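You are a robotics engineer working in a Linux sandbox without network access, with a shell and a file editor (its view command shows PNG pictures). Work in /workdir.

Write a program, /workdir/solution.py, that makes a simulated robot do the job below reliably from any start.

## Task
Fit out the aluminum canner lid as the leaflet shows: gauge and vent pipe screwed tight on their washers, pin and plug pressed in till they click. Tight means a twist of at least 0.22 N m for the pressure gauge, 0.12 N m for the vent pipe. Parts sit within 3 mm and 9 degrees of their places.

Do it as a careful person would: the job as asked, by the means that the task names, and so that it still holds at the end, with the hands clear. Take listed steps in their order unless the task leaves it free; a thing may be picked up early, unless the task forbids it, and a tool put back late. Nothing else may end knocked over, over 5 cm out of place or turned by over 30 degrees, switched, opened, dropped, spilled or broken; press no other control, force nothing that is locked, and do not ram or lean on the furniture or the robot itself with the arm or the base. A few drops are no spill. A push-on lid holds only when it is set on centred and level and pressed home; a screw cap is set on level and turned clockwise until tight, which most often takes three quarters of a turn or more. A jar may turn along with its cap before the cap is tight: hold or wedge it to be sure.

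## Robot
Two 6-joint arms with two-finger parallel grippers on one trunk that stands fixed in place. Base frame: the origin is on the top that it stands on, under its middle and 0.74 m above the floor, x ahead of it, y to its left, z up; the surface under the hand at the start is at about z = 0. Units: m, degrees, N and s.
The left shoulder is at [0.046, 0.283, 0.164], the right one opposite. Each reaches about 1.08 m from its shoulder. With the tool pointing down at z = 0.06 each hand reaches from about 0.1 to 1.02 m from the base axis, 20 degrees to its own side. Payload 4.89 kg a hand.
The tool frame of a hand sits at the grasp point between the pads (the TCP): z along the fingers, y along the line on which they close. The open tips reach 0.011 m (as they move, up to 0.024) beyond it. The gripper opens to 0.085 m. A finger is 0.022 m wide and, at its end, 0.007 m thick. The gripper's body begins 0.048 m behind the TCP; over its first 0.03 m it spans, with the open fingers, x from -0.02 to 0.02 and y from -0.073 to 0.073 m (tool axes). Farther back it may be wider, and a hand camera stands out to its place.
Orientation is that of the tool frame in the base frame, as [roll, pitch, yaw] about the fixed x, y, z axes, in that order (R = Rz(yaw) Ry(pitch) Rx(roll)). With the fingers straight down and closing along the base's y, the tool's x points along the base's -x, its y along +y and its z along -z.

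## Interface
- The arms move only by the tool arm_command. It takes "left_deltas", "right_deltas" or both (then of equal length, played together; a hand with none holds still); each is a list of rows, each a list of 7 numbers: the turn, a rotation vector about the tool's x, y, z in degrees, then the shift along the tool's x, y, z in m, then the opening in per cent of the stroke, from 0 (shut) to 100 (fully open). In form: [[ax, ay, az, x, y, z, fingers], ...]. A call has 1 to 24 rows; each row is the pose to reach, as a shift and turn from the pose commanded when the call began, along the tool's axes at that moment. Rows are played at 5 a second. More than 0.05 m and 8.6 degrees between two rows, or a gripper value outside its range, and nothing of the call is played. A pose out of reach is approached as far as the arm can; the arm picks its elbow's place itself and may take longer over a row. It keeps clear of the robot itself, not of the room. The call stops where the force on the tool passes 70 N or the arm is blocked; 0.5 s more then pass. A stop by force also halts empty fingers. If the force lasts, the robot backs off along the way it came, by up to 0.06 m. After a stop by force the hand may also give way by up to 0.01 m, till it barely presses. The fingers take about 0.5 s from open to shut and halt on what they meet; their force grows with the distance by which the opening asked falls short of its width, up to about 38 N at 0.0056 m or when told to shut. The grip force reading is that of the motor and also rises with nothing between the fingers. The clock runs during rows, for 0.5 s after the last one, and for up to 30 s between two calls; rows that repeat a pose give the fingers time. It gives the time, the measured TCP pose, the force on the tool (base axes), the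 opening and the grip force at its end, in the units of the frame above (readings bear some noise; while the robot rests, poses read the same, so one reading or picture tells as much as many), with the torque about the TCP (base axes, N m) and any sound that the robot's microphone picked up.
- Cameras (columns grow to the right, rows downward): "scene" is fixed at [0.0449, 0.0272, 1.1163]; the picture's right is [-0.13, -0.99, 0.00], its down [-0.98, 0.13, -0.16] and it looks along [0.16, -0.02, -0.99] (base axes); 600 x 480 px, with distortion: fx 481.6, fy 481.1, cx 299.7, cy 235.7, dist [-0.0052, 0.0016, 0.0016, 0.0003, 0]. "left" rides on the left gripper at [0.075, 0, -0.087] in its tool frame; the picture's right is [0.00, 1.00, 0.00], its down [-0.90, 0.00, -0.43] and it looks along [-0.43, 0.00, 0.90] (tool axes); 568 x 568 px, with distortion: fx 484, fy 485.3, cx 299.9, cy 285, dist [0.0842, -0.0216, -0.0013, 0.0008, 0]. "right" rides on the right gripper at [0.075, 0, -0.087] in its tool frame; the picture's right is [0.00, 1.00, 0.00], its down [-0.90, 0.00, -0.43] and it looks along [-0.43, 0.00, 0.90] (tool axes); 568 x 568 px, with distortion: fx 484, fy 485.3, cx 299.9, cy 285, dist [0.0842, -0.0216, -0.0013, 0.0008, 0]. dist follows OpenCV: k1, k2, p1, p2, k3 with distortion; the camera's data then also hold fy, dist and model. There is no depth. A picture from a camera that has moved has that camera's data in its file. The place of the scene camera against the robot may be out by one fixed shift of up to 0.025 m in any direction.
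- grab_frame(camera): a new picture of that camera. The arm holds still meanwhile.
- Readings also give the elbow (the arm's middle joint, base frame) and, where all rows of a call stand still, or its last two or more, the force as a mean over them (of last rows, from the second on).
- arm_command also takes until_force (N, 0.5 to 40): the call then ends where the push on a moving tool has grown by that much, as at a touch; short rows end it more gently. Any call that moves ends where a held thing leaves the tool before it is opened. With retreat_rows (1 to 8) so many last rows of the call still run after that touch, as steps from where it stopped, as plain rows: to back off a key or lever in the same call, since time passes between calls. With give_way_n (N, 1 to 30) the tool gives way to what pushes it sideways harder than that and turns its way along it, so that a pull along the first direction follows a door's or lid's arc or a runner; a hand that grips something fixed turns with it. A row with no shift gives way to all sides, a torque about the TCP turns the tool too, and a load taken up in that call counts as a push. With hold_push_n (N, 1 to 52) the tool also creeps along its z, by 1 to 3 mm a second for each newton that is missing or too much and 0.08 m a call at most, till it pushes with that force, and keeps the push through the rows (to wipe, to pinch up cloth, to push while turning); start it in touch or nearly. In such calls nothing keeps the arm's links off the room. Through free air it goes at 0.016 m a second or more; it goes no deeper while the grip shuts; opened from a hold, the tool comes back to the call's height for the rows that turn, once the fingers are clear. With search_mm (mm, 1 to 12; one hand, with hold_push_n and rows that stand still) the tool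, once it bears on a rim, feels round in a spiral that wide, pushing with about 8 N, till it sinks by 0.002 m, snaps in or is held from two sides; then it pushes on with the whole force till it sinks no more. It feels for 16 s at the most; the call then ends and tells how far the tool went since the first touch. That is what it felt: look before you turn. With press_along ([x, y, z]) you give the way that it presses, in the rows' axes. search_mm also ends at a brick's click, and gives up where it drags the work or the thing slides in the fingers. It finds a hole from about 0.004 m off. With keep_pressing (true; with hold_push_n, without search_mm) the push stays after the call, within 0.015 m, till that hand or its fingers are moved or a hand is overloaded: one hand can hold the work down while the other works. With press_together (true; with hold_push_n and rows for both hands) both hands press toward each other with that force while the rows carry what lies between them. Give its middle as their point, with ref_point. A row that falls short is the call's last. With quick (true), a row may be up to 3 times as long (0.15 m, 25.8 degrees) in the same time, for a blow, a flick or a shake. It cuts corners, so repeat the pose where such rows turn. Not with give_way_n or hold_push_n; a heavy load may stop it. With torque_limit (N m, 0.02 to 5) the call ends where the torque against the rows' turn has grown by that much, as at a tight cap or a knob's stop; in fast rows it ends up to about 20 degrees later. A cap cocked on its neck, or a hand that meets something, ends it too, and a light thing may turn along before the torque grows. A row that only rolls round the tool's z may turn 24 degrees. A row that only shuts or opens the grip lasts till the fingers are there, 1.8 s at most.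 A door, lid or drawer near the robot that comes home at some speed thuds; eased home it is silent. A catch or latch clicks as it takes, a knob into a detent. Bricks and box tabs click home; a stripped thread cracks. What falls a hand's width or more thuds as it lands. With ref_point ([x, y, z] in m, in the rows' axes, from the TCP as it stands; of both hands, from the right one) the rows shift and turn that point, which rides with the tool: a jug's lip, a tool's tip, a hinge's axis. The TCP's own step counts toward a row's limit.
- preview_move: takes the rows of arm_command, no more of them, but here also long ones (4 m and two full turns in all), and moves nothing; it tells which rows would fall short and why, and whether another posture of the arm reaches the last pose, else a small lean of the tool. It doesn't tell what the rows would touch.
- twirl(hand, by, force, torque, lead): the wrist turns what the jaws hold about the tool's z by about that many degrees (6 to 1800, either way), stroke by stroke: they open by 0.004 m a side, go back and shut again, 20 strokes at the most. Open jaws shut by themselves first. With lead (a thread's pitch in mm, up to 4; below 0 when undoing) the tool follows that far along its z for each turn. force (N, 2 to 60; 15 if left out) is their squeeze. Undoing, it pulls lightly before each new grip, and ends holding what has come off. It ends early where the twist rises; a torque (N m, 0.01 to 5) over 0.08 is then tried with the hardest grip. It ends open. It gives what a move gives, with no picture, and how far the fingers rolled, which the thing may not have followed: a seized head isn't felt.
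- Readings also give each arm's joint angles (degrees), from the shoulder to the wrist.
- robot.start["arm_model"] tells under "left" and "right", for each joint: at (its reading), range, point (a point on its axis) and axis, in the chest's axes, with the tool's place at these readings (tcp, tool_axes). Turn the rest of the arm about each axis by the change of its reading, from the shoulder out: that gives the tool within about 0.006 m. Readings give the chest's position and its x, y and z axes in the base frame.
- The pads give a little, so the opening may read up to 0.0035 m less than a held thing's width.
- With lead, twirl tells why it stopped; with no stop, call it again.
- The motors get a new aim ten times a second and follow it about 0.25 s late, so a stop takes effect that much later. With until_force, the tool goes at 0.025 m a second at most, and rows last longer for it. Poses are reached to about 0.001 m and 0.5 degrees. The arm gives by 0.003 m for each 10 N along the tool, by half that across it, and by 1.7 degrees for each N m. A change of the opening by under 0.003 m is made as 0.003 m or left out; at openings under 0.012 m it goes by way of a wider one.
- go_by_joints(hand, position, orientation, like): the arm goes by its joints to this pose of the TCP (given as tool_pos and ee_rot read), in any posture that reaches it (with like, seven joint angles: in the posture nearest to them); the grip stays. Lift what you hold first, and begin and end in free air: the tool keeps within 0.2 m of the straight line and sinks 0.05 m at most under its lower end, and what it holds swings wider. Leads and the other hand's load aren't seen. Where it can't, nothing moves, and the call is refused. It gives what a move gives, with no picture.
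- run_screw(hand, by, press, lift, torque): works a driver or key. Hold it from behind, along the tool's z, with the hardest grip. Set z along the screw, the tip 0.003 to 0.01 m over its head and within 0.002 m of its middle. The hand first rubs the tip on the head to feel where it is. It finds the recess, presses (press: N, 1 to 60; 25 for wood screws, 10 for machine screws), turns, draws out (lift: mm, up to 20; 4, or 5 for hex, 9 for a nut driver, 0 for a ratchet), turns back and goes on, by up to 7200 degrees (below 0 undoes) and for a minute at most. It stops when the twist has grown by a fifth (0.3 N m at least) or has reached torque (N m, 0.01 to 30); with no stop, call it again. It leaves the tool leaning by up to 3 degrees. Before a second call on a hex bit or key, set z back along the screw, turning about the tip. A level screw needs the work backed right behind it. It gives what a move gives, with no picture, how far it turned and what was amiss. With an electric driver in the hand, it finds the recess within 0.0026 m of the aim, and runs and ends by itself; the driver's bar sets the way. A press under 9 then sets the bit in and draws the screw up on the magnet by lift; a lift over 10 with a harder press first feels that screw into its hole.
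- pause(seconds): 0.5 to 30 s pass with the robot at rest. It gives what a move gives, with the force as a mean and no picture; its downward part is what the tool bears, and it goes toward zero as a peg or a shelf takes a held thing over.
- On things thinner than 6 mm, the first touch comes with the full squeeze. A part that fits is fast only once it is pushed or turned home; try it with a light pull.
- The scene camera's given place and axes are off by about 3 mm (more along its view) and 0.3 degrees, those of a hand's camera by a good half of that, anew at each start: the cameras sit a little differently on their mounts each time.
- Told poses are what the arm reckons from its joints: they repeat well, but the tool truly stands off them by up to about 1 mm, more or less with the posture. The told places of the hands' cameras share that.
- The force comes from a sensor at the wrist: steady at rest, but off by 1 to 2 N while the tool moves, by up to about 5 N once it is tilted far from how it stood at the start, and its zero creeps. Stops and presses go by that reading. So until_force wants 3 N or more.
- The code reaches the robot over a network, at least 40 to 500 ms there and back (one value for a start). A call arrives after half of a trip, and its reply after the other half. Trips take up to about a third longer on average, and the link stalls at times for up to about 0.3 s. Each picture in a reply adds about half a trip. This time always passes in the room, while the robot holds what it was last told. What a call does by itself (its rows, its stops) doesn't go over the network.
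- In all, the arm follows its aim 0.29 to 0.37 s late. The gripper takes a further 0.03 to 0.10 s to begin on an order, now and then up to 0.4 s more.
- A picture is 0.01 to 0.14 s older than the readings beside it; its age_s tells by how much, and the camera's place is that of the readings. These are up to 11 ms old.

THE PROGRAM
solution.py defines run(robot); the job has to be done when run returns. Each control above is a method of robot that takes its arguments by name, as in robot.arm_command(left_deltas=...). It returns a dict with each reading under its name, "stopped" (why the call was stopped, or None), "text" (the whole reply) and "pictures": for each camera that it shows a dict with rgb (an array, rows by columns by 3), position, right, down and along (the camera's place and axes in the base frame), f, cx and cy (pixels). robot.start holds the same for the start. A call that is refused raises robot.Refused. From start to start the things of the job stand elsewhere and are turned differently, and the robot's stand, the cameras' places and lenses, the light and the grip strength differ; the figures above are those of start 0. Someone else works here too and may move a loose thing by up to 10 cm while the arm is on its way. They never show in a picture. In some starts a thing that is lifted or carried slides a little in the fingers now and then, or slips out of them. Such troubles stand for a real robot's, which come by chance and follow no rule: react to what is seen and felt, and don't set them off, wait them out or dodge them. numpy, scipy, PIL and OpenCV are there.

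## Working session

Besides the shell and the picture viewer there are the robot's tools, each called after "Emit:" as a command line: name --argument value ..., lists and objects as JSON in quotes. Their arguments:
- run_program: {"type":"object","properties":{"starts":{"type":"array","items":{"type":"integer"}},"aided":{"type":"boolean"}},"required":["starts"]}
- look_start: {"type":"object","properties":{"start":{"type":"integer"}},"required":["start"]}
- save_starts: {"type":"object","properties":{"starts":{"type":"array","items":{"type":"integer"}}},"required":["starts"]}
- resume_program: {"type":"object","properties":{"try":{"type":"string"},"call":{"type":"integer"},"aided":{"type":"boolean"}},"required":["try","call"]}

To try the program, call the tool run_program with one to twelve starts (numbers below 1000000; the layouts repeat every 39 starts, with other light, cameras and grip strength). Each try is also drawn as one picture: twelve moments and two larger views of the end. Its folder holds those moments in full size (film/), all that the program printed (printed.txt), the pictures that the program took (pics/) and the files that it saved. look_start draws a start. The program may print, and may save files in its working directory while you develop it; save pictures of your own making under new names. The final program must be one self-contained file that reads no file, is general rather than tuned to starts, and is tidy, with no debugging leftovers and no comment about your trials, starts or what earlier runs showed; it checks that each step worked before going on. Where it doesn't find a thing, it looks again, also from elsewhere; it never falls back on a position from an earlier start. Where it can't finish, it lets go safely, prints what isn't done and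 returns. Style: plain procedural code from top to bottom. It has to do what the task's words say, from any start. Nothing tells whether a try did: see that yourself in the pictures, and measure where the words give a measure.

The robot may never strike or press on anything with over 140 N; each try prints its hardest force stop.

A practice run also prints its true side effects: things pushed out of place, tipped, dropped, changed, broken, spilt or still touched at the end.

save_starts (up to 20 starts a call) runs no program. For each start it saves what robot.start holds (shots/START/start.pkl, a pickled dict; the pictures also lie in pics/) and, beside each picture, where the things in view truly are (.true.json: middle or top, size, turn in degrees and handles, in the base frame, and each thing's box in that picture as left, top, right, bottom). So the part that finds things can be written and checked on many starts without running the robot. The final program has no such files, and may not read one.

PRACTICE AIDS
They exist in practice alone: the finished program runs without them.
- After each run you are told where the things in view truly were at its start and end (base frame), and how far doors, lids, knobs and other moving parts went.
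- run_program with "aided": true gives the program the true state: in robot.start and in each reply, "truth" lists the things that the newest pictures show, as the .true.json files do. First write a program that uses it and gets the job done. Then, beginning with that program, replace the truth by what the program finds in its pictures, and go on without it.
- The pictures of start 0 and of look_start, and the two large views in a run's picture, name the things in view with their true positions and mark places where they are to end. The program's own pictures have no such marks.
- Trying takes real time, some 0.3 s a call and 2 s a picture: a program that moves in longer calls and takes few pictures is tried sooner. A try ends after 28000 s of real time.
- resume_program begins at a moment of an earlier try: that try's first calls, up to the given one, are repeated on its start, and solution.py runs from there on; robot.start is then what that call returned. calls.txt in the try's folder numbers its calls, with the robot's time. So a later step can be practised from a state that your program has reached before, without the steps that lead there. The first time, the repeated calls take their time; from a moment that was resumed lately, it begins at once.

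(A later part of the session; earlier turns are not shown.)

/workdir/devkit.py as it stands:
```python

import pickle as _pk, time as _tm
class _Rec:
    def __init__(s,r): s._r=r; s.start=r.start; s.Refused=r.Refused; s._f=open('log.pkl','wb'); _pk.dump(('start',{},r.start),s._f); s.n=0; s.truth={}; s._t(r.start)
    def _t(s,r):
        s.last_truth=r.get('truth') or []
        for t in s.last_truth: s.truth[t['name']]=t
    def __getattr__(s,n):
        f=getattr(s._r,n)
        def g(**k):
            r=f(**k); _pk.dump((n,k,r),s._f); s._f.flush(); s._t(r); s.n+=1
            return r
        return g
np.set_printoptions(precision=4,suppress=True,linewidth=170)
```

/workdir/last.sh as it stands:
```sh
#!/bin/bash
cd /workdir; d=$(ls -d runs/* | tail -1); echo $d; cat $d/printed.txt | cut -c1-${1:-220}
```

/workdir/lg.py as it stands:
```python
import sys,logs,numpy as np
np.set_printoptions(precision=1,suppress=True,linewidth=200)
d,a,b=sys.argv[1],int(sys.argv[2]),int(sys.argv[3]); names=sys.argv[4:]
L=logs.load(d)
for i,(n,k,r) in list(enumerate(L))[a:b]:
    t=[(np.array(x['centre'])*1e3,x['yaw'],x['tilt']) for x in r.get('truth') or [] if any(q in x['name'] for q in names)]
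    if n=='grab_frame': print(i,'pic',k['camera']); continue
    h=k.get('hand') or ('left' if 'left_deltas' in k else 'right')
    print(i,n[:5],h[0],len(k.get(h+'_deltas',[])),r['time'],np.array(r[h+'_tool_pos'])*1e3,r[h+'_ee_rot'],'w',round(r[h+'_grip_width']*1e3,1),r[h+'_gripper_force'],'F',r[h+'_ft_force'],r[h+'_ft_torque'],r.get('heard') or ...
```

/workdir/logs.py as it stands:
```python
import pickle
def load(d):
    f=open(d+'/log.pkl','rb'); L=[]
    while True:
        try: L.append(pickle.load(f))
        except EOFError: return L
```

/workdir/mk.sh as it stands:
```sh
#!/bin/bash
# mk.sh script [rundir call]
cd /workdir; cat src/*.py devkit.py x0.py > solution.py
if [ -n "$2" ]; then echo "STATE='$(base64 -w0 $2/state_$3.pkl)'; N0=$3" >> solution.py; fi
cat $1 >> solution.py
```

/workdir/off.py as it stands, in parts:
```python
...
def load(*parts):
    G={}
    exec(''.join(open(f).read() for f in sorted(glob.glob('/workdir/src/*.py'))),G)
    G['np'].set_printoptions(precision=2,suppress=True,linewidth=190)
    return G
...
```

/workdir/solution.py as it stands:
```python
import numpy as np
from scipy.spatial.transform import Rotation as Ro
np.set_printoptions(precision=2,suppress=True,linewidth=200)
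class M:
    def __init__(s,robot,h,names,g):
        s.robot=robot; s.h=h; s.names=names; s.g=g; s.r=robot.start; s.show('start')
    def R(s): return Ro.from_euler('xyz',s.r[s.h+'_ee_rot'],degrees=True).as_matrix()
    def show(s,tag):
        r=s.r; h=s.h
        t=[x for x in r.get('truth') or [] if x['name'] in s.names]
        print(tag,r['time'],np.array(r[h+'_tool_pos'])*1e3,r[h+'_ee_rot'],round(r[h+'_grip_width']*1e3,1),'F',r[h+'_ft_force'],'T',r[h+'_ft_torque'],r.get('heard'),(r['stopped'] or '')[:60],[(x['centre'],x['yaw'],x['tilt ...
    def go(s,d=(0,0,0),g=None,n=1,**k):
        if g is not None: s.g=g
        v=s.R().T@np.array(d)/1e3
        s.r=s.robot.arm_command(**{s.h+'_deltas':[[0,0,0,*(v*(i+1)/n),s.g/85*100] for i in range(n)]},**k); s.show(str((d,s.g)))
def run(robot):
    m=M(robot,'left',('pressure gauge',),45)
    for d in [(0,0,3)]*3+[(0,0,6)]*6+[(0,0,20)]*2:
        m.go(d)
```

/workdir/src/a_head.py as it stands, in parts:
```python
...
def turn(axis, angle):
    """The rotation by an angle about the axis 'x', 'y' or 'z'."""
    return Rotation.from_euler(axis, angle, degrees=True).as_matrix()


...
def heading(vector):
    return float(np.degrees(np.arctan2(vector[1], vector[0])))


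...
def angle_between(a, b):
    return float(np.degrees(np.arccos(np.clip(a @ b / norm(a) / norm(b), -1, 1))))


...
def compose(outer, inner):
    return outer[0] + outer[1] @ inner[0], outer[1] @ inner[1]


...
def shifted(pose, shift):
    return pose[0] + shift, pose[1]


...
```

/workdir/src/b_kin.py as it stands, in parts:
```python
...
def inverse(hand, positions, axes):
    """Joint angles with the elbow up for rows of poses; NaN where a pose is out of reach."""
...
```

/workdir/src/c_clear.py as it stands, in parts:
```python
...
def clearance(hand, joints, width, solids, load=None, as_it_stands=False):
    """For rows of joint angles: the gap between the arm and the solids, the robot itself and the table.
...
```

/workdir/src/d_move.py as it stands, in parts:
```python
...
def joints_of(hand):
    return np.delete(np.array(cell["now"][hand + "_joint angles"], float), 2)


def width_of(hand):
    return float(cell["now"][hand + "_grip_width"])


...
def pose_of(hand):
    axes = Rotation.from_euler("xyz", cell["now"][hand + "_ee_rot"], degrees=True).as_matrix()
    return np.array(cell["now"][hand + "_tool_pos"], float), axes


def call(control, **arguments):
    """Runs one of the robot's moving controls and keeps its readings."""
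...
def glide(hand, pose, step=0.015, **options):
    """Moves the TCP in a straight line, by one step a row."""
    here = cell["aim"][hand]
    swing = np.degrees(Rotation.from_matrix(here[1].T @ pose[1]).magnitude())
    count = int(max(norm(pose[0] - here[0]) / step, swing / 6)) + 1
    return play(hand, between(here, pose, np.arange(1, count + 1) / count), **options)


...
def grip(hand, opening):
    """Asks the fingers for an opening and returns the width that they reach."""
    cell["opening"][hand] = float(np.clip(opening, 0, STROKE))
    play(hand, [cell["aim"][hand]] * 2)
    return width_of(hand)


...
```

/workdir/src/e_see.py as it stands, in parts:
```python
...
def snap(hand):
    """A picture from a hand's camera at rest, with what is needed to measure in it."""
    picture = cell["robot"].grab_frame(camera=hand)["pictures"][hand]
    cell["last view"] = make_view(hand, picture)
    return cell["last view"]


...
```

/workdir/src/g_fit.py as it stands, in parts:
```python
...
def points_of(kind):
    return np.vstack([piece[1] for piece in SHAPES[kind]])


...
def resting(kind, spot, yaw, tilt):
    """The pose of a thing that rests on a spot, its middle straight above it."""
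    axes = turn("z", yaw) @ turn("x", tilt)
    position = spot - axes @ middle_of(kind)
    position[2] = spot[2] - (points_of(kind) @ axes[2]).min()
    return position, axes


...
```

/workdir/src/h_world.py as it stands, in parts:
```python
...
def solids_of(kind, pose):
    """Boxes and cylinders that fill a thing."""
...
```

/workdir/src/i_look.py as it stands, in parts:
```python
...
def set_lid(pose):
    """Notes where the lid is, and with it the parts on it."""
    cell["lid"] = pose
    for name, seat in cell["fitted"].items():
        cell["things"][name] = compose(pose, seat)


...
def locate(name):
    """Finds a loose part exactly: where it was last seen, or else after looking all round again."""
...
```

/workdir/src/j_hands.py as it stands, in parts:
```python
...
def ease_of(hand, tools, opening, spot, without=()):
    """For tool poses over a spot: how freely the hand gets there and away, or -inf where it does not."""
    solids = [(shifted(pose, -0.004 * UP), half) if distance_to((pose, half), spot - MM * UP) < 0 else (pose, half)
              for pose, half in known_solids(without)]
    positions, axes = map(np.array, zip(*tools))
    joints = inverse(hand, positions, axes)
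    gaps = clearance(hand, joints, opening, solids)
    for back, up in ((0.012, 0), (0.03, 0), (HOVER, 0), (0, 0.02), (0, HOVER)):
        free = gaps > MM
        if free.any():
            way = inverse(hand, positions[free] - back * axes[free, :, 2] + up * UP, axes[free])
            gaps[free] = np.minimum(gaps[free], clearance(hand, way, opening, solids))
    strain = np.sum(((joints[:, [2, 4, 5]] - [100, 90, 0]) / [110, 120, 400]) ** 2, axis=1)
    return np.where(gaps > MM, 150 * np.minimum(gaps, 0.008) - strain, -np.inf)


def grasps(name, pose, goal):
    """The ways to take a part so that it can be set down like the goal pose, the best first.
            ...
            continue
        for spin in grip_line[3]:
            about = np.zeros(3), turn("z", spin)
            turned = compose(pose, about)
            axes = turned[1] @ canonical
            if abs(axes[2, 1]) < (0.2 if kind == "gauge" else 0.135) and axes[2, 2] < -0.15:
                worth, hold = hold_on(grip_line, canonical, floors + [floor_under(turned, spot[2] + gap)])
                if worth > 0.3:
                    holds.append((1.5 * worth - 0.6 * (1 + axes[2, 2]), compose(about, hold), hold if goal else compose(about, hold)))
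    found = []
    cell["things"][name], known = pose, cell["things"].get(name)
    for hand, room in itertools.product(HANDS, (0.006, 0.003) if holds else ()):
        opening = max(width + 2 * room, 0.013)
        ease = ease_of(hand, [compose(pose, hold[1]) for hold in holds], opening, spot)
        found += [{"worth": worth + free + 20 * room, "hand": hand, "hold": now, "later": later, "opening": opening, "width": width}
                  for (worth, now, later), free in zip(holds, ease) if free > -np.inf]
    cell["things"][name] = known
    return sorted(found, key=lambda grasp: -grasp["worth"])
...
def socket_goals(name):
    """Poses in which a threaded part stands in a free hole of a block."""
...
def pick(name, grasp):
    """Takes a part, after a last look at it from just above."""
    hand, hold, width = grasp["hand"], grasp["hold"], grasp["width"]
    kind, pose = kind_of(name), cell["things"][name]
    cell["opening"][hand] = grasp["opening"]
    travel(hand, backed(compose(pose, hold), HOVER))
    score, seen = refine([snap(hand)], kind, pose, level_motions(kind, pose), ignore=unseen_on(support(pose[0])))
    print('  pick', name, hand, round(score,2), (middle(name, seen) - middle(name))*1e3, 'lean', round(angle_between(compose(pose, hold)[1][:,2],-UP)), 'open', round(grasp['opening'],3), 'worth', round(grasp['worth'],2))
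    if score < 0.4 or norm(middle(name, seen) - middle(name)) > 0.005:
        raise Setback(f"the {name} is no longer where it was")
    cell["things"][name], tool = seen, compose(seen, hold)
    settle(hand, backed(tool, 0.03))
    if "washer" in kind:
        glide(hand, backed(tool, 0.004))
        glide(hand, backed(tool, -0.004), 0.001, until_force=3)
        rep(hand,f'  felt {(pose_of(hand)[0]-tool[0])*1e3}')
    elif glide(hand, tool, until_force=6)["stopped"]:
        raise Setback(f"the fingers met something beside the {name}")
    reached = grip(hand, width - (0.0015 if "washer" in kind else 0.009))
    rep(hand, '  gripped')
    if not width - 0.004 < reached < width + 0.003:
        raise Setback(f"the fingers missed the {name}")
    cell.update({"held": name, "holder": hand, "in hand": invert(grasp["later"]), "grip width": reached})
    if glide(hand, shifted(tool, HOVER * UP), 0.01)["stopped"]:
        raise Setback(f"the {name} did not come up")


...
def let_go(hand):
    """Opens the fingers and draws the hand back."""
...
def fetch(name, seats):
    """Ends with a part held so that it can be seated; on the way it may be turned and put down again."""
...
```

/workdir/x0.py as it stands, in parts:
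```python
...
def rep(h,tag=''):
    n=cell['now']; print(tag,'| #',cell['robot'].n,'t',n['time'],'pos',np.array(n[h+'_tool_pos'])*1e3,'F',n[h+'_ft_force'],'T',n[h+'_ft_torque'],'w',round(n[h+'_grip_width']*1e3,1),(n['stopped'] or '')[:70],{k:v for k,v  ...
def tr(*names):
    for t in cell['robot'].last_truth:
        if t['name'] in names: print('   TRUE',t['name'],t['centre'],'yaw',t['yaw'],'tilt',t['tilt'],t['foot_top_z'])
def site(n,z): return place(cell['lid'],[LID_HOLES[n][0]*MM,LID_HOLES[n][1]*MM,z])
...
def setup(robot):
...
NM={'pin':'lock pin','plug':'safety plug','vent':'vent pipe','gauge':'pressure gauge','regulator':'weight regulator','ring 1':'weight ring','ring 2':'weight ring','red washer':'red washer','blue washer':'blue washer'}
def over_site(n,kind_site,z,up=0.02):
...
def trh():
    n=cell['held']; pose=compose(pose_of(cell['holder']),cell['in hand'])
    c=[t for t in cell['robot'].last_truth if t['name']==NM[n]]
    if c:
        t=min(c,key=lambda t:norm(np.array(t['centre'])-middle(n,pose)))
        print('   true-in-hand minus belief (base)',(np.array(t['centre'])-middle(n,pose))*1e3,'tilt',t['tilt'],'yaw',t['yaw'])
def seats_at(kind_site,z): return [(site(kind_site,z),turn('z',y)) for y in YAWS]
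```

Emit:
resume_program --try "runs/022_start1" --call 137 --aided true

```text
start 1: the program ran to its end; ended at 347 s after 11 calls; force stops 1, the hardest at 79 N; side effects: none; picture: runs/023_start1/film.png
truly, at the start (base frame, m): aluminum lid middle [0.347, -0.029, 0.016], turned 171.0 degrees; red washer middle [0.347, -0.312, 0.028], turned -61.0 degrees; blue washer middle [0.301, -0.337, 0.028], turned -61.0 degrees; weight regulator middle [0.212, -0.232, 0.024], turned 7.0 degrees; weight ring middle [0.176, 0.26, 0.005], turned -41.0 degrees; weight ring middle [0.538, 0.336, 0.005], turned -38.0 degrees; pressure gauge middle [0.284, 0.3, 0.012], turned -19.0 degrees; vent pipe middle [0.51, 0.206, 0.009], turned -30.0 degrees; lock pin middle [0.463, 0.196, 0.009], turned -65.0 degrees; safety plug middle [0.328, -0.471, 0.01], turned -159.0 degrees; leaflet middle [0.68, -0.051, 0.133], turned -85.0 degrees; fitting block middle [0.34, 0.2, 0.009], turned -90.0 degrees
truly, at the end (base frame, m): aluminum lid middle [0.347, -0.029, 0.016], turned 171.0 degrees; red washer middle [0.342, -0.07, 0.033], turned -38.0 degrees; blue washer middle [0.354, 0.019, 0.032], turned 6.0 degrees; weight regulator middle [0.212, -0.232, 0.024], turned 7.0 degrees; weight ring middle [0.538, 0.336, 0.005], turned -38.0 degrees; lock pin middle [0.463, 0.196, 0.009], turned -65.0 degrees; safety plug middle [0.328, -0.471, 0.01], turned -159.0 degrees; fitting block middle [0.34, 0.2, 0.009], turned -90.0 degrees
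start 336.5 [311.7 297.9  46.8] [-173.3, 32.5, -109.6] 45.1 F [-0.7, -1.0, 0.1] T [0.05, 0.0, 0.05] None  []
((0, 0, 3), 45) 337.5 [311.4 297.8  49.6] [-173.3, 32.5, -109.7] 45.1 F [-0.3, -0.5, 0.0] T [-0.01, 0.04, 0.06] None  []
((0, 0, 3), 45) 338.4 [311.5 297.9  52.5] [-173.3, 32.5, -109.6] 45.1 F [-0.8, -1.0, -0.1] T [0.06, -0.01, 0.04] None  []
((0, 0, 3), 45) 339.4 [311.5 297.8  55.1] [-173.3, 32.5, -109.7] 45.1 F [-0.5, -1.1, 0.1] T [0.03, 0.03, 0.06] None  []
((0, 0, 6), 45) 340.4 [311.5 297.9  61.1] [-173.3, 32.5, -109.7] 45.1 F [-0.5, -1.2, 0.2] T [0.05, 0.02, 0.07] None  []
((0, 0, 6), 45) 341.4 [311.3 298.   67.4] [-173.3, 32.5, -109.7] 45.1 F [-0.7, -0.6, 0.0] T [-0.02, -0.01, 0.03] None  []
((0, 0, 6), 45) 342.4 [311.  298.   73.6] [-173.3, 32.5, -109.7] 45.1 F [-0.1, -1.0, 0.0] T [0.04, 0.05, 0.05] None  []
((0, 0, 6), 45) 343.4 [311.4 298.1  79.3] [-173.3, 32.5, -109.7] 45.1 F [-0.6, -0.9, 0.2] T [0.01, 0.02, 0.04] None  []
((0, 0, 6), 45) 344.4 [311.4 298.   85.3] [-173.3, 32.5, -109.7] 45.1 F [-0.6, -0.9, -0.5] T [0.06, -0.01, 0.04] None  []
((0, 0, 6), 45) 345.4 [311.3 298.1  91.4] [-173.3, 32.5, -109.6] 45.1 F [-0.4, -0.9, -0.4] T [0.06, 0.01, 0.06] None  []
((0, 0, 20), 45) 346.4 [310.8 297.  111.5] [-173.2, 32.5, -109.7] 45.1 F [-0.5, -0.9, 0.2] T [0.01, 0.03, 0.04] None  []
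((0, 0, 20), 45) 347.3 [311.4 297.4 131.4] [-173.3, 32.5, -109.7] 45.1 F [-0.7, -0.9, 0.0] T [0.03, -0.01, 0.03] None  []
```

```bash
cd /workdir; paste <(cut -c1-40 runs/022_start1/calls.txt) <(cut -c1-40 runs/023_start1/calls.txt) | awk '{d=$2-$6; if (d-p>0.25||p-d>0.25) print; p=d}' | head -20; head -3 runs/023_start1/calls.txt
```

```text
121 305.4 s arm_command	121 304.1 s arm_command
126 314.4 s arm_command	126 311.6 s arm_command
127 315.8 s arm_command	127 313.4 s arm_command
136 338.2 s arm_command	136 335.1 s arm_command
138 341.3 s arm_command	138 337.5 s arm_command
	139 338.4 s arm_command
	140 339.4 s arm_command
	141 340.4 s arm_command
	142 341.4 s arm_command
	143 342.4 s arm_command
	144 343.4 s arm_command
	145 344.4 s arm_command
	146 345.4 s arm_command
	147 346.4 s arm_command
	148 347.3 s arm_command
1 1.3 s arm_command
2 2.5 s arm_command
3 8.2 s arm_command
```

```bash
cd /workdir; python - <<'E'
s=open('src/j_hands.py').read()
s=s.replace('''                    holds.append((1.5 * worth - 0.6 * (1 + axes[2, 2]), compose(about, hold), hold if goal else compose(about, hold)))
''','''                    leans = np.array([angle_between(axes[:, 2], -UP), angle_between((goal or pose)[1] @ canonical[:, 2], -UP)])
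                    worth = 1.5 * worth - np.sum(leans / 50 + (leans / 150) ** 2)
                    holds.append((worth, compose(about, hold), hold if goal else compose(about, hold)))
''')
s=s.replace("shifted(pose, -0.004 * UP), half) if","shifted(pose, -0.006 * UP), half) if")
open('src/j_hands.py','w').write(s)
E
cat > x1.py <<'E'
def run(robot):
    robot=setup(robot)
    n='gauge'
    for i in range(5):
        try:
            locate(n)
            pose=cell['things'][n]
            G=[g for g in grasps(n,pose,socket_goals(n)[0]) if abs(angle_between(compose(pose,g['hold'])[1][:,2],-UP)-[10,10,20,30,40][i])<4]
            g=G[0]; pick(n,g); trh(); hand=g['hand']
            for k in range(3):
                glide(hand,shifted(cell['aim'][hand],0.03*UP*(1-2*(k%2)))); trh()
            tool=compose(pose,g['hold']); glide(hand,shifted(tool,0.006*UP)); glide(hand,shifted(tool,-0.003*UP),0.002,until_force=4); trh()
        except Setback as e:
            print('SETBACK',e)
        let_go(cell['holder']); tr(NM[n])
E
./mk.sh x1.py runs/014_start1 61
```

```text
(no output)
```

Emit:
resume_program --try "runs/014_start1" --call 61 --aided true

```text
start 1: the program ran to its end; ended at 350 s after 91 calls; force stops 0; side effects: none; picture: runs/024_start1/film.png
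truly, at the start (base frame, m): aluminum lid middle [0.347, -0.029, 0.016], turned 171.0 degrees; red washer middle [0.347, -0.312, 0.028], turned -61.0 degrees; blue washer middle [0.301, -0.337, 0.028], turned -61.0 degrees; weight regulator middle [0.212, -0.232, 0.024], turned 7.0 degrees; weight ring middle [0.176, 0.26, 0.005], turned -41.0 degrees; weight ring middle [0.538, 0.336, 0.005], turned -38.0 degrees; pressure gauge middle [0.284, 0.3, 0.012], turned -19.0 degrees; vent pipe middle [0.51, 0.206, 0.009], turned -30.0 degrees; lock pin middle [0.463, 0.196, 0.009], turned -65.0 degrees; safety plug middle [0.328, -0.471, 0.01], turned -159.0 degrees; leaflet middle [0.68, -0.051, 0.133], turned -85.0 degrees; fitting block middle [0.34, 0.2, 0.009], turned -90.0 degrees
truly, at the end (base frame, m): aluminum lid middle [0.347, -0.029, 0.016], turned 171.0 degrees; red washer middle [0.347, -0.312, 0.028], turned -61.0 degrees; blue washer middle [0.301, -0.337, 0.028], turned -61.0 degrees; weight regulator middle [0.212, -0.232, 0.024], turned 7.0 degrees; weight ring middle [0.176, 0.26, 0.005], turned -41.0 degrees; weight ring middle [0.538, 0.336, 0.005], turned -38.0 degrees; pressure gauge middle [0.285, 0.305, 0.012], turned -15.0 degrees; vent pipe middle [0.51, 0.206, 0.009], turned -30.0 degrees; lock pin middle [0.463, 0.196, 0.009], turned -65.0 degrees; safety plug middle [0.328, -0.471, 0.01], turned -159.0 degrees; fitting block middle [0.34, 0.2, 0.009], turned -90.0 degrees
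elief (base) [ 0.653  2.015 -2.092] tilt 88 yaw -18.0
   true-in-hand minus belief (base) [ 0.553  1.815 -2.792] tilt 88 yaw -18.0
   true-in-hand minus belief (base) [ 0.553  1.715 -1.892] tilt 88 yaw -18.0
   true-in-hand minus belief (base) [ 0.837  1.636 -1.771] tilt 90 yaw -16.0
   TRUE pressure gauge [0.284, 0.302, 0.012] yaw -16.0 tilt 90 [0.0, 0.023]
  inspect gauge 0.86 0.88 [0.283 0.301 0.012] [-0.046  0.215 -1.263] 90 1.5
  pick gauge right 0.85 [-0.552 -0.48   0.   ] lean 20 open 0.066 worth 0.44
  gripped | # 48 t 263.5 pos [278.4 287.   24.6] F [-1.8, -1.3, 5.2] T [-0.22, -0.23, -0.08] w 54.7  {}
   true-in-hand minus belief (base) [ 1.22   1.716 -0.814] tilt 90 yaw -16.0
   true-in-hand minus belief (base) [ 1.22   1.916 -0.114] tilt 90 yaw -16.0
   true-in-hand minus belief (base) [ 0.82   2.716 -0.614] tilt 90 yaw -16.0
   true-in-hand minus belief (base) [ 1.02   2.816 -0.114] tilt 90 yaw -16.0
   true-in-hand minus belief (base) [ 1.381  2.063 -0.21 ] tilt 90 yaw -17.0
   TRUE pressure gauge [0.284, 0.303, 0.012] yaw -17.0 tilt 90 [0.0, 0.023]
  inspect gauge 0.87 0.88 [0.283 0.302 0.012] [-0.097  0.292 -1.065] 90 1.5
  pick gauge right 0.79 [-0.606 -0.989  0.   ] lean 30 open 0.066 worth 0.47
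  gripped | # 65 t 296.7 pos [278.5 286.3  24.2] F [-0.6, 0.5, 2.4] T [-0.17, -0.03, -0.05] w 54.7  {}
   true-in-hand minus belief (base) [1.285 1.73  0.065] tilt 90 yaw -17.0
   true-in-hand minus belief (base) [1.185 1.63  0.265] tilt 90 yaw -17.0
   true-in-hand minus belief (base) [ 1.117  1.92  -0.235] tilt 90 yaw -17.0
   true-in-hand minus belief (base) [1.185 2.43  0.265] tilt 90 yaw -17.0
   true-in-hand minus belief (base) [1.747 1.788 0.638] tilt 90 yaw -17.0
   TRUE pressure gauge [0.285, 0.304, 0.012] yaw -17.0 tilt 90 [0.0, 0.023]
  inspect gauge 0.86 0.88 [0.284 0.303 0.012] [-0.061  0.325 -1.181] 90 1.2
  pick gauge right 0.9 [-0.453  0.014  0.   ] lean 40 open 0.066 worth 0.32
  gripped | # 83 t 336.6 pos [278.3 285.6  24.3] F [-0.9, 0.1, 2.8] T [-0.21, -0.03, -0.04] w 54.7  {}
   true-in-hand minus belief (base) [ 0.345  1.073 -0.577] tilt 90 yaw -17.0
   true-in-hand minus belief (base) [ 0.551  1.394 -0.744] tilt 90 yaw -17.0
   true-in-hand minus belief (base) [ 0.345  0.673 -0.977] tilt 90 yaw -17.0
   true-in-hand minus belief (base) [ 0.545  0.773 -0.277] tilt 90 yaw -17.0
   true-in-hand minus belief (base) [ 0.79   1.048 -0.308] tilt 90 yaw -15.0
   TRUE pressure gauge [0.285, 0.305, 0.012] yaw -15.0 tilt 90 [0.0, 0.023]
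```

```bash
cd /workdir; ./last.sh 160 | head -20
```

```text
runs/024_start1
  inspect gauge 0.86 0.88 [0.282 0.299 0.012] [ 0.513  0.015 -1.648] 90 0.9
  pick gauge right 0.88 [ 0.011 -1.064  0.   ] lean 10 open 0.066 worth 0.43
  gripped | # 14 t 197.3 pos [278.1 286.4  23.7] F [0.2, 0.6, 2.4] T [-0.2, -0.07, -0.01] w 54.7  {}
   true-in-hand minus belief (base) [ 1.123  2.383 -1.329] tilt 90 yaw -19.0
   true-in-hand minus belief (base) [ 0.923  2.383 -0.829] tilt 90 yaw -19.0
   true-in-hand minus belief (base) [ 1.123  2.483 -0.929] tilt 90 yaw -19.0
   true-in-hand minus belief (base) [ 1.123  2.483 -1.029] tilt 90 yaw -19.0
   true-in-hand minus belief (base) [ 1.699  2.277 -0.413] tilt 90 yaw -20.0
   TRUE pressure gauge [0.284, 0.301, 0.012] yaw -20.0 tilt 90 [0.0, 0.023]
  inspect gauge 0.87 0.89 [0.283 0.3   0.012] [-0.141  0.045 -1.25 ] 90 1.5
  pick gauge right 0.89 [-0.28  -0.525  0.   ] lean 10 open 0.066 worth 0.43
  gripped | # 31 t 229.8 pos [278.4 288.1  23.9] F [-0.8, 1.1, 1.4] T [-0.16, -0.15, -0.01] w 54.7  {}
   true-in-hand minus belief (base) [ 0.553  1.815 -0.692] tilt 90 yaw -20.0
   true-in-hand minus belief (base) [ 0.653  2.015 -2.092] tilt 88 yaw -18.0
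   true-in-hand minus belief (base) [ 0.553  1.815 -2.792] tilt 88 yaw -18.0
   true-in-hand minus belief (base) [ 0.553  1.715 -1.892] tilt 88 yaw -18.0
   true-in-hand minus belief (base) [ 0.837  1.636 -1.771] tilt 90 yaw -16.0
   TRUE pressure gauge [0.284, 0.302, 0.012] yaw -16.0 tilt 90 [0.0, 0.023]
  inspect gauge 0.86 0.88 [0.283 0.301 0.012] [-0.046  0.215 -1.263] 90 1.5
```

```bash
cd /workdir; python - <<'E'
import json,glob
for s in (14,32,17,28,38,5,21,33,37):
    T={}
    for f in glob.glob(f'shots/{s}/pics/*.true.json'):
        for t in json.load(open(f))['things']: T.setdefault(t['name'],t)
    for n in ('pressure gauge','fitting block','safety plug'):
        t=T.get(n)
        if t and (n!='safety plug')==(s in (14,32,17,28,38)) or t and n=='safety plug' and t['tilt']: print(s,n,t['centre'],t['yaw'],t['tilt'],t['foot_top_z'])
E
```

```text
14 pressure gauge [0.462, 0.187, 0.041] -111.0 0 [0.0, 0.081]
32 pressure gauge [0.465, 0.2, 0.041] 175.0 0 [0.0, 0.081]
32 fitting block [0.34, 0.1, 0.009] -90.0 0 [0.0, 0.018]
32 safety plug [0.542, -0.411, 0.01] -113.0 180 [0.0, 0.02]
17 pressure gauge [0.112, 0.277, 0.017] 51.0 98 [0.0, 0.034]
17 fitting block [0.29, 0.15, 0.009] -90.0 0 [0.0, 0.018]
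28 pressure gauge [0.462, 0.187, 0.017] 18.0 98 [0.0, 0.034]
28 fitting block [0.34, 0.2, 0.009] -90.0 0 [0.0, 0.018]
38 pressure gauge [0.1, 0.197, 0.012] -69.0 90 [0.0, 0.023]
5 safety plug [0.445, -0.207, 0.01] 105.0 180 [0.0, 0.02]
21 safety plug [0.16, -0.177, 0.01] 159.0 0 [0.0, 0.02]
33 safety plug [0.352, -0.557, 0.01] 152.0 0 [0.0, 0.02]
37 safety plug [0.245, -0.416, 0.01] -24.0 180 [0.0, 0.02]
```

```bash
cd /workdir; python - <<'E'
s=open('src/g_fit.py').read()
s=s.replace('''    """The pose of a thing that rests on a spot, its middle straight above it."""''','''    """The pose of a thing that rests on a spot, its middle straight above it. Upright on a block, it stands in a hole."""''')
s=s.replace('''    position[2] = spot[2] - (points_of(kind) @ axes[2]).min()
''','''    position[2] = spot[2] - (0 if tilt == 0 and spot[2] == BLOCK_TOP else (points_of(kind) @ axes[2]).min())
''')
open('src/g_fit.py','w').write(s)
s=open('src/j_hands.py').read()
s=s.replace('''    rep(hand, '  gripped')
''','''    for _ in range(3 if kind == "vent" and width > 0.01 else 0):
        if reached < width + 0.6 * MM:
            break
        grip(hand, grasp["opening"])
        tool = compose(tool, (np.zeros(3), turn("z", 20)))
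        glide(hand, tool)
        reached = grip(hand, width - 0.009); print('   regrip', reached)
    rep(hand, '  gripped')
''')
open('src/j_hands.py','w').write(s)
E
cat >> x0.py <<'E'
def do_washer(n,s):
    fetch(n,seats_at(s,0.030))
    hand,tool=over_site(n,s,0.030,0.008)
    glide(hand,shifted(tool,-0.003*UP),0.001,until_force=3); rep(hand,f'down {(pose_of(hand)[0]-tool[0])*1e3}'); trh()
    let_go(hand); tr(NM[n]); print(site(s,0.03)); snap(hand)
    cell['fitted'][n]=(np.r_[np.array(LID_HOLES[s][:2])*MM,0.03],np.eye(3)); set_lid(cell['lid'])
def tw(hand,**k):
    r=call('twirl',hand=hand,**k); cell['aim'][hand]=pose_of(hand); cell['opening'][hand]=width_of(hand); rep(hand,str(k)); print('   ',r['text'].split('\n')[0][:400])
E
cat > x1.py <<'E'
def run(robot):
    robot=setup(robot)
    do_washer('blue washer','vent')
    fetch('vent',None)
    hand,tool=over_site('vent','vent',0.033,0.016)
    glide(hand,shifted(tool,-0.003*UP),0.001,until_force=4); rep(hand,f'down {(pose_of(hand)[0]-tool[0])*1e3}'); tr('vent pipe','aluminum lid')
    for i in range(16):
        tw(hand,by=180,lead=1.4,force=20,torque=0.16); tr('vent pipe','aluminum lid')
        if i==0: print(cell['now']['text'])
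        if i>3 and 'twist' in cell['now']['text'][:300]: break
E
./mk.sh x1.py runs/014_start1 61
```

```text
(no output)
```

Emit:
resume_program --try "runs/014_start1" --call 61 --aided true

```text
start 1: the program ran to its end; ended at 502 s after 74 calls; force stops 0; side effects: none; picture: runs/025_start1/film.png
truly, at the start (base frame, m): aluminum lid middle [0.347, -0.029, 0.016], turned 171.0 degrees; red washer middle [0.347, -0.312, 0.028], turned -61.0 degrees; blue washer middle [0.301, -0.337, 0.028], turned -61.0 degrees; weight regulator middle [0.212, -0.232, 0.024], turned 7.0 degrees; weight ring middle [0.176, 0.26, 0.005], turned -41.0 degrees; weight ring middle [0.538, 0.336, 0.005], turned -38.0 degrees; pressure gauge middle [0.284, 0.3, 0.012], turned -19.0 degrees; vent pipe middle [0.51, 0.206, 0.009], turned -30.0 degrees; lock pin middle [0.463, 0.196, 0.009], turned -65.0 degrees; safety plug middle [0.328, -0.471, 0.01], turned -159.0 degrees; leaflet middle [0.68, -0.051, 0.133], turned -85.0 degrees; fitting block middle [0.34, 0.2, 0.009], turned -90.0 degrees
truly, at the end (base frame, m): aluminum lid middle [0.344, -0.03, 0.016], turned 173.0 degrees; red washer middle [0.347, -0.312, 0.028], turned -61.0 degrees; blue washer middle [0.35, 0.018, 0.032], turned 28.0 degrees; weight regulator middle [0.212, -0.232, 0.024], turned 7.0 degrees; weight ring middle [0.176, 0.26, 0.005], turned -41.0 degrees; pressure gauge middle [0.284, 0.3, 0.012], turned -19.0 degrees; vent pipe middle [0.35, 0.018, 0.046], turned -139.0 degrees; lock pin middle [0.463, 0.196, 0.009], turned -65.0 degrees; safety plug middle [0.328, -0.471, 0.01], turned -159.0 degrees; fitting block middle [0.34, 0.2, 0.009], turned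 -90.0 degrees; leaflet middle [0.65, 0.17, 0.133], turned -95.0 degrees; washer block middle [0.301, -0.337, 0.013], turned -61.0 degrees
E aluminum lid [0.345, -0.029, 0.016] yaw 172.0 tilt 0 [0.0, 0.032]
   TRUE vent pipe [0.352, 0.018, 0.046] yaw -129.0 tilt 0 [0.022, 0.071]
{'by': 180, 'lead': 1.4, 'force': 20, 'torque': 0.16} | # 69 t 444.7 pos [352.   19.   58.8] F [-1.1, 1.1, 0.6] T [-0.15, -0.18, 0.0] w 25.9 the twist at the wrist rose to the torque asked for {'fingers rolled': 1.0, 'strokes': 2}
    time: 444.7
   TRUE aluminum lid [0.345, -0.029, 0.016] yaw 172.0 tilt 0 [0.0, 0.032]
   TRUE vent pipe [0.352, 0.018, 0.046] yaw -132.0 tilt 0 [0.022, 0.071]
{'by': 180, 'lead': 1.4, 'force': 20, 'torque': 0.16} | # 70 t 455.9 pos [352.   19.1  58.8] F [-1.8, 0.9, 1.0] T [-0.13, -0.26, 0.0] w 25.9 the twist at the wrist rose to the torque asked for {'fingers rolled': 1.0, 'strokes': 2}
    time: 455.9
   TRUE aluminum lid [0.345, -0.03, 0.016] yaw 172.0 tilt 0 [0.0, 0.032]
   TRUE vent pipe [0.352, 0.018, 0.046] yaw -135.0 tilt 0 [0.022, 0.071]
{'by': 180, 'lead': 1.4, 'force': 20, 'torque': 0.16} | # 71 t 467.4 pos [352.   19.1  58.8] F [-1.3, 0.7, 1.3] T [-0.09, -0.2, 0.01] w 25.9 the twist at the wrist rose to the torque asked for {'fingers rolled': 1.0, 'strokes': 2}
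    time: 467.4
   TRUE aluminum lid [0.345, -0.03, 0.016] yaw 172.0 tilt 0 [0.0, 0.032]
   TRUE vent pipe [0.351, 0.018, 0.046] yaw -137.0 tilt 0 [0.022, 0.071]
{'by': 180, 'lead': 1.4, 'force': 20, 'torque': 0.16} | # 72 t 478.5 pos [351.8  19.2  58.8] F [-1.2, 0.8, 0.9] T [-0.09, -0.2, 0.01] w 25.9 the twist at the wrist rose to the torque asked for {'fingers rolled': 0.0, 'strokes': 2}
    time: 478.5
   TRUE aluminum lid [0.345, -0.03, 0.016] yaw 172.0 tilt 0 [0.0, 0.032]
   TRUE vent pipe [0.351, 0.018, 0.046] yaw -138.0 tilt 0 [0.022, 0.071]
{'by': 180, 'lead': 1.4, 'force': 20, 'torque': 0.16} | # 73 t 490.1 pos [351.8  19.3  58.9] F [-1.4, 1.1, 0.8] T [-0.15, -0.22, 0.02] w 25.9 the twist at the wrist rose to the torque asked for {'fingers rolled': 0.0, 'strokes': 2}
    time: 490.1
   TRUE aluminum lid [0.344, -0.03, 0.016] yaw 172.0 tilt 0 [0.0, 0.032]
   TRUE vent pipe [0.351, 0.018, 0.046] yaw -139.0 tilt 0 [0.022, 0.071]
{'by': 180, 'lead': 1.4, 'force': 20, 'torque': 0.16} | # 74 t 501.5 pos [351.7  19.3  58.8] F [-1.0, 0.6, 0.8] T [-0.08, -0.17, 0.0] w 25.9 the twist at the wrist rose to the torque asked for {'fingers rolled': 1.0, 'strokes': 2}
    time: 501.5
   TRUE aluminum lid [0.344, -0.03, 0.016] yaw 173.0 tilt 0 [0.0, 0.032]
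   TRUE vent pipe [0.35, 0.018, 0.046] yaw -139.0 tilt 0 [0.022, 0.071]
```

```bash
cd /workdir; ./last.sh 330 | head -70
```

```text
runs/025_start1
  inspect blue washer 0.78 0.83 [ 0.301 -0.336  0.028] [ 0.122 -0.173 -1.334] 0 0.0
  pick blue washer left 0.83 [0.425 0.526 0.   ] lean 0 open 0.032 worth 1.91
  felt [ 0.33  -0.841 -1.165] | # 10 t 175.0 pos [ 302.  -336.8   49. ] F [-0.2, 0.1, 0.5] T [-0.04, -0.01, 0.01] w 32.4 stopped in row 9 (left hand): the force on the tool changed by as much {}
  gripped | # 11 t 176.4 pos [ 301.8 -336.9   49.8] F [0.2, 0.1, 2.7] T [-0.08, 0.0, -0.01] w 19.2  {}
ease 0.6468841863063085
  hold blue washer 0.78 [-2.013 -0.     3.299] [-0.    -2.053  0.   ] 19.2
   true-in-hand minus belief (base) [0.388 0.056 0.964] tilt 0 yaw 25.0
holes [(array([-0.012, -0.05 ,  0.   ]), np.float64(10.5))]
down [-1.081  0.41   1.535] | # 16 t 188.0 pos [352.5  18.9  55.7] F [-0.4, 0.2, 0.3] T [-0.03, -0.04, 0.0] w 19.2 stopped in row 9 (left hand): the force on the tool changed by as much {}
   true-in-hand minus belief (base) [0.444 0.1   0.965] tilt 0 yaw 25.0
   TRUE blue washer [0.353, 0.018, 0.032] yaw 26.0 tilt 0 [0.03, 0.033]
[0.354 0.018 0.03 ]
  inspect vent 0.8 0.83 [0.51  0.206 0.009] [ 0.084  0.131 -1.311] 90 0.6
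  pick vent left 0.78 [-0.487 -0.41   0.   ] lean 10 open 0.019 worth 0.67
  gripped | # 28 t 209.4 pos [501.1 190.5  28.9] F [-0.1, 0.1, 0.3] T [-0.06, -0.03, 0.01] w 6.7  {}
  peek [49.497 85.732 30.   ]
  hold vent 0.15 [-0.516 -0.     0.748] [-0.     2.984  0.   ] 6.7
   true-in-hand minus belief (base) [-0.468 -0.576 -1.018] tilt 1 yaw -80.0
  hole [array([ 0.149, -0.262,  0.   ])]
  set | # 35 t 225.9 pos [348.7 205.3  59.3] F [2.9, -0.2, 2.8] T [0.16, -0.28, -0.05] w 6.7 stopped in row 4 (left hand): the force on the tool changed by as much {}
   short [-0.01   0.145 11.317]
  inspect vent 0.73 0.75 [0.329 0.201 0.032] [-0.255 -0.058 -1.25 ] 0 0.0
  pick vent right 0.73 [-0.379 -0.803  0.   ] lean 0 open 0.029 worth 2.27
   regrip 0.0173
  gripped | # 53 t 275.1 pos [328.4 200.6  43.5] F [-0.4, 0.5, 0.8] T [-0.11, -0.09, 0.02] w 17.3  {}
ease 1.1788599050550506
  hold vent 0.43 [-2.322  0.     3.017] [ 0.    -3.943  0.   ] 17.3
   true-in-hand minus belief (base) [1.146 0.523 0.407] tilt 0 yaw -75.0
holes [(array([-0.264,  0.429,  0.   ]), np.float64(11.8))]
down [-0.681 -0.49   2.792] | # 58 t 285.4 pos [352.9  18.   61.8] F [-2.4, -0.8, -1.9] T [-0.04, -0.14, 0.03] w 17.3 stopped in row 14 (right hand): the force on the tool changed by as mu {}
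   TRUE aluminum lid [0.347, -0.029, 0.016] yaw 171.0 tilt 0 [0.0, 0.032]
   TRUE vent pipe [0.354, 0.018, 0.049] yaw -75.0 tilt 0 [0.025, 0.074]
{'by': 180, 'lead': 1.4, 'force': 20, 'torque': 0.16} | # 59 t 302.4 pos [354.5  18.8  61. ] F [-1.4, 0.8, 0.7] T [-0.12, -0.22, 0.0] w 25.9  {'fingers rolled': 180.0, 'strokes': 3}
    time: 302.4
   TRUE aluminum lid [0.347, -0.029, 0.016] yaw 171.0 tilt 0 [0.0, 0.032]
   TRUE vent pipe [0.355, 0.018, 0.049] yaw 105.0 tilt 0 [0.025, 0.074]
time: 302.4
left_tool_pos: [-0.3247, 0.7458, 0.2774]
left_ee_rot: [-179.8, 0.1, -85.1]
left_ft_force: [-0.2, 0.4, -0.2]
left_mean force: [-0.32, 0.36, -0.12]
left_ft_torque: [-0.07, -0.02, 0.0]
left_grip_width: 0.0852
left_gripper_force: 0.0
left_joint angles: [-155.2, 0.1, 0.0, 100.1, 100.0, 89.8, -60.3]
left_elbow: [0.062, 0.4273, 0.5889]
right_tool_pos: [0.3545, 0.0188, 0.061]
right_ee_rot: [-179.9, -0.1, -135.2]
right_ft_force: [-1.4, 0.8, 0.7]
right_mean force: [-1.22, 0.75, 0.42]
right_ft_torque: [-0.12, -0.22, 0.0]
right_grip_width: 0.0259
right_gripper_force: 0.1
right_joint angles: [41.5, 17.0, 0.0, 115.9, 132.9, 90.1, -3.3]
right_elbow: [0.1489, -0.3319, 0.57]
chest position: [-0.0, -0.0001, 0.1639]
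chest axes: [[1.0, 0.0, 0.0], [0.0, 1.0, 0.0], [0.0, 0.0, 1.0]]
fingers rolled: 180.0
strokes: 3
{'by': 180, 'lead': 1.4, 'force': 20, 'torque': 0.16} | # 60 t 319.6 pos [353.7  17.6  61.5] F [-1.3, 0.8, 0.6] T [-0.1, -0.2, 0.0] w 25.9  {'fingers rolled': 180.0, 'strokes': 3}
    time: 319.6
   TRUE aluminum lid [0.347, -0.029, 0.016] yaw 171.0 tilt 0 [0.0, 0.032]
   TRUE vent pipe [0.354, 0.018, 0.049] yaw -75.0 tilt 0 [0.024, 0.073]
{'by': 180, 'lead': 1.4, 'force': 20, 'torque': 0.16} | # 61 t 336.4 pos [353.7  18.5  60.9] F [-0.7, 0.4, 1.1] T [-0.05, -0.11, 0.01] w 25.9  {'fingers rolled': 180.0, 'strokes': 3}
    time: 336.4
   TRUE aluminum lid [0.347, -0.029, 0.016] yaw 171.0 tilt 0 [0.0, 0.032]
   TRUE vent pipe [0.354, 0.018, 0.048] yaw 105.0 tilt 0 [0.024, 0.073]
{'by': 180, 'lead': 1.4, 'force': 20, 'torque': 0.16} | # 62 t 353.6 pos [353.6  18.5  60.4] F [-1.1, 0.8, 0.4] T [-0.1, -0.16, -0.01] w 25.9  {'fingers rolled': 180.0, 'strokes': 3}
    time: 353.6
```

```bash
cd /workdir; ./last.sh 260 | grep -A3 "^{'by'" | grep -v "time:\|^--\|lid" | sed "s/{'by.*0.16}//" | sed -n 7,22p; python - <<'E'
import logs,numpy as np
L=logs.load('runs/025_start1'); p=None
for i,(n,k,r) in enumerate(L):
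    for t in r.get('truth') or []:
        if t['name']=='leaflet' and (t['centre'],t['yaw'])!=p:
            p=t['centre'],t['yaw']; print(i,n,list(k)[:1],r.get('time'),p,r.get('left_tool_pos'),r.get('right_tool_pos'))
E
```

```text
 | # 62 t 353.6 pos [353.6  18.5  60.4] F [-1.1, 0.8, 0.4] T [-0.1, -0.16, -0.01] w 25.9  {'fingers rolled': 180.0, 'strokes': 3}
   TRUE vent pipe [0.354, 0.018, 0.048] yaw -75.0 tilt 0 [0.023, 0.072]
 | # 63 t 370.7 pos [352.1  19.   59.5] F [-0.6, 0.8, 0.9] T [-0.1, -0.1, -0.01] w 25.9  {'fingers rolled': 180.0, 'strokes': 3}
   TRUE vent pipe [0.354, 0.018, 0.047] yaw 105.0 tilt 0 [0.023, 0.072]
 | # 64 t 388.0 pos [352.7  18.7  58.7] F [-1.3, 0.9, 0.9] T [-0.12, -0.2, -0.01] w 25.9  {'fingers rolled': 180.0, 'strokes': 3}
   TRUE vent pipe [0.353, 0.018, 0.047] yaw -76.0 tilt 0 [0.022, 0.071]
 | # 65 t 401.0 pos [352.3  18.6  58.6] F [-0.9, 0.8, 1.0] T [-0.12, -0.13, 0.0] w 25.9 the twist at the wrist rose to the torque asked for {'fingers rolled': 40.0, 'strokes': 2}
   TRUE vent pipe [0.353, 0.018, 0.046] yaw -121.0 tilt 0 [0.022, 0.071]
 | # 66 t 411.9 pos [352.1  18.8  58.8] F [-1.3, 0.7, 0.4] T [-0.1, -0.19, 0.0] w 25.9 the twist at the wrist rose to the torque asked for {'fingers rolled': 1.0, 'strokes': 2}
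   TRUE vent pipe [0.352, 0.018, 0.046] yaw -124.0 tilt 0 [0.022, 0.071]
 | # 67 t 423.0 pos [352.1  18.8  58.8] F [-1.2, 0.8, 0.4] T [-0.11, -0.18, 0.0] w 25.9 the twist at the wrist rose to the torque asked for {'fingers rolled': 1.0, 'strokes': 2}
   TRUE vent pipe [0.352, 0.018, 0.046] yaw -126.0 tilt 0 [0.022, 0.071]
 | # 68 t 433.9 pos [352.1  18.9  58.8] F [-1.0, 1.0, 0.6] T [-0.12, -0.17, 0.01] w 25.9 the twist at the wrist rose to the torque asked for {'fingers rolled': 1.0, 'strokes': 2}
   TRUE vent pipe [0.352, 0.018, 0.046] yaw -129.0 tilt 0 [0.022, 0.071]
 | # 69 t 444.7 pos [352.   19.   58.8] F [-1.1, 1.1, 0.6] T [-0.15, -0.18, 0.0] w 25.9 the twist at the wrist rose to the torque asked for {'fingers rolled': 1.0, 'strokes': 2}
   TRUE vent pipe [0.352, 0.018, 0.046] yaw -132.0 tilt 0 [0.022, 0.071]
0 start [] 156.4 ([0.68, -0.051, 0.133], -85.0) [0.3467, -0.029, 0.1245] [-0.3243, -0.7473, 0.2788]
45 arm_command ['right_deltas'] 263.0 ([0.65, 0.17, 0.133], -95.0) [-0.3246, 0.7458, 0.2774] [0.555, 0.0137, 0.1422]
```

View /workdir/runs/025_start1/film.png

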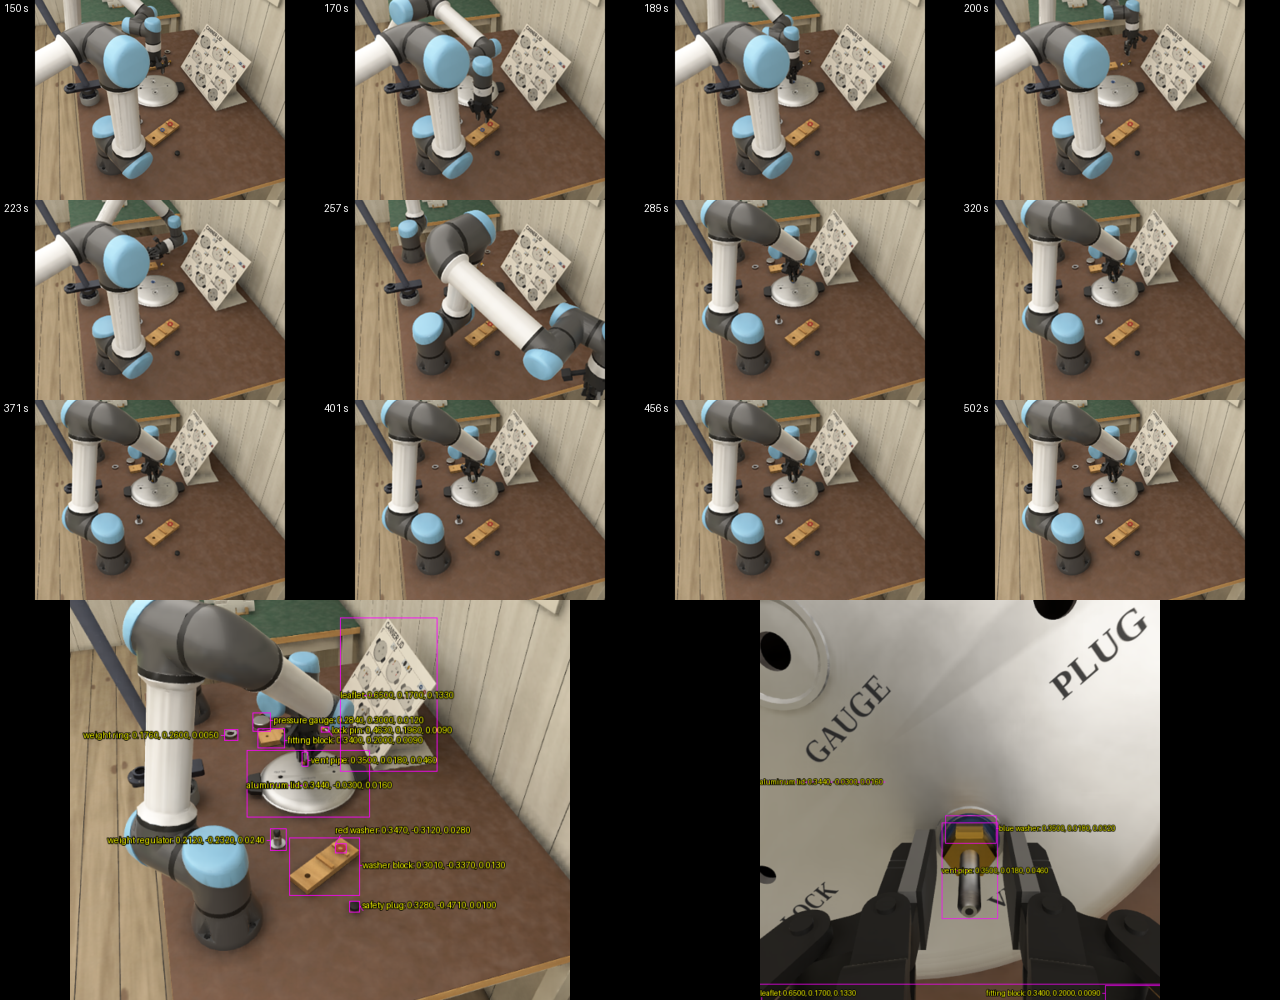

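```bash
cd /workdir; python lg.py runs/025_start1 41 49 leaflet | cut -c1-150; cat > t15.py <<'E'
import off,logs,pickle,numpy as np
G=off.load(); globals().update(G)
L=logs.load('runs/025_start1')
cell.update(pickle.load(open('runs/014_start1/state_61.pkl','rb')))
print(cell['things']['leaflet'][0],heading(cell['things']['leaflet'][1][:,0]))
for i in (44,45,46):
    n,k,r=L[i]
    if 'right_deltas' not in k: continue
    prev=[x[2] for x in L[:i] if 'right_tool_pos' in x[2]][-1]; cell['now']=prev; p=pose_of('right')
    P=[compose(p,(np.array(row[3:6]),Rotation.from_rotvec(row[:3],degrees=True).as_matrix())) for row in k['right_deltas']]
    J=inverse('right',*map(np.array,zip(*P)))
    print(i,np.round(clearance('right',J,0.03,solids_of('leaflet',cell['things']['leaflet']),None,True)*1e3))
    print(J[[0,-1]],joints_of('right'),r['right_joint angles'])
E
python t15.py
```

```text
41 pic left
42 arm_c l 24 246.1 [185.2 856.5 220.2] [-179.7, 0.5, 172.4] w 85.2 0.0 F [-0.6, 0.4, -0.5] [-0.05, -0.09, -0.01]   
43 arm_c l 16 250.1 [-325.3  745.4  277.7] [-179.8, 0.1, -85.0] w 85.2 0.1 F [-0.2, 0.4, 0.0] [-0.08, 0.0, 0.0]   
44 arm_c r 24 256.6 [ 474.1 -838.1  216.4] [-179.8, -0.2, 156.4] w 29.5 0.0 F [-1.0, 0.7, 0.1] [-0.11, -0.17, -0.01]   
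45 arm_c r 24 263.0 [555.   13.7 142.2] [-179.8, -0.1, -138.9] w 29.5 0.0 F [-0.7, 0.6, 0.3] [-0.08, -0.12, 0.01]   [650. 170. 133.] -95 0
46 arm_c r 10 265.8 [326.7 201.9 101.9] [-180.0, -0.2, -119.9] w 29.5 0.1 F [-0.9, 0.3, 0.0] [-0.05, -0.15, 0.01]   [650. 170. 133.] -95 0
47 pic right
48 arm_c r 2 267.4 [327.9 201.8  73.9] [-180.0, -0.2, -119.9] w 29.5 0.1 F [-0.9, 0.6, 0.4] [-0.07, -0.14, 0.0]   [650. 170. 133.] -95 0
[ 0.68 -0.05 -0.  ] 5.077692272090432
44 [104. 104. 103. 103. 103. 103. 103. 103. 103. 103. 103. 104. 104. 104. 104. 104. 105. 105. 105. 106. 106. 106. 107. 107.]
[[-152.57    0.35   99.95  100.48   90.15  -59.56]
 [ -58.3    13.65   93.9   107.54   90.13  -34.75]] [-154.9    0.   100.1  100.2   90.1  -60.1] [-58.3, 13.6, 0.0, 94.0, 107.5, 90.3, -34.7]
45 [107. 108. 108. 108. 108. 108. 108. 108. 108. 108. 108. 108.  87.  59.  29.  18.  11.  14.  19.  25.  34.  45.  57.  71.]
[[-54.44  14.13  93.78 107.84  90.27 -33.69]
 [ 29.44  26.2   87.99 113.97  89.92 -11.54]] [-58.3  13.6  94.  107.5  90.3 -34.7] [29.5, 26.2, 0.0, 88.1, 114.2, 90.2, -11.6]
46 [ 86. 103. 108. 108. 108. 108. 108. 108. 108. 108.]
[[ 33.02  26.68  87.84 114.45  90.21 -10.63]
 [ 55.45  30.95  87.3  118.1   90.15  -4.73]] [ 29.5  26.2  88.1 114.2  90.2 -11.6] [55.4, 30.9, 0.0, 87.2, 117.9, 90.0, -4.7]
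```

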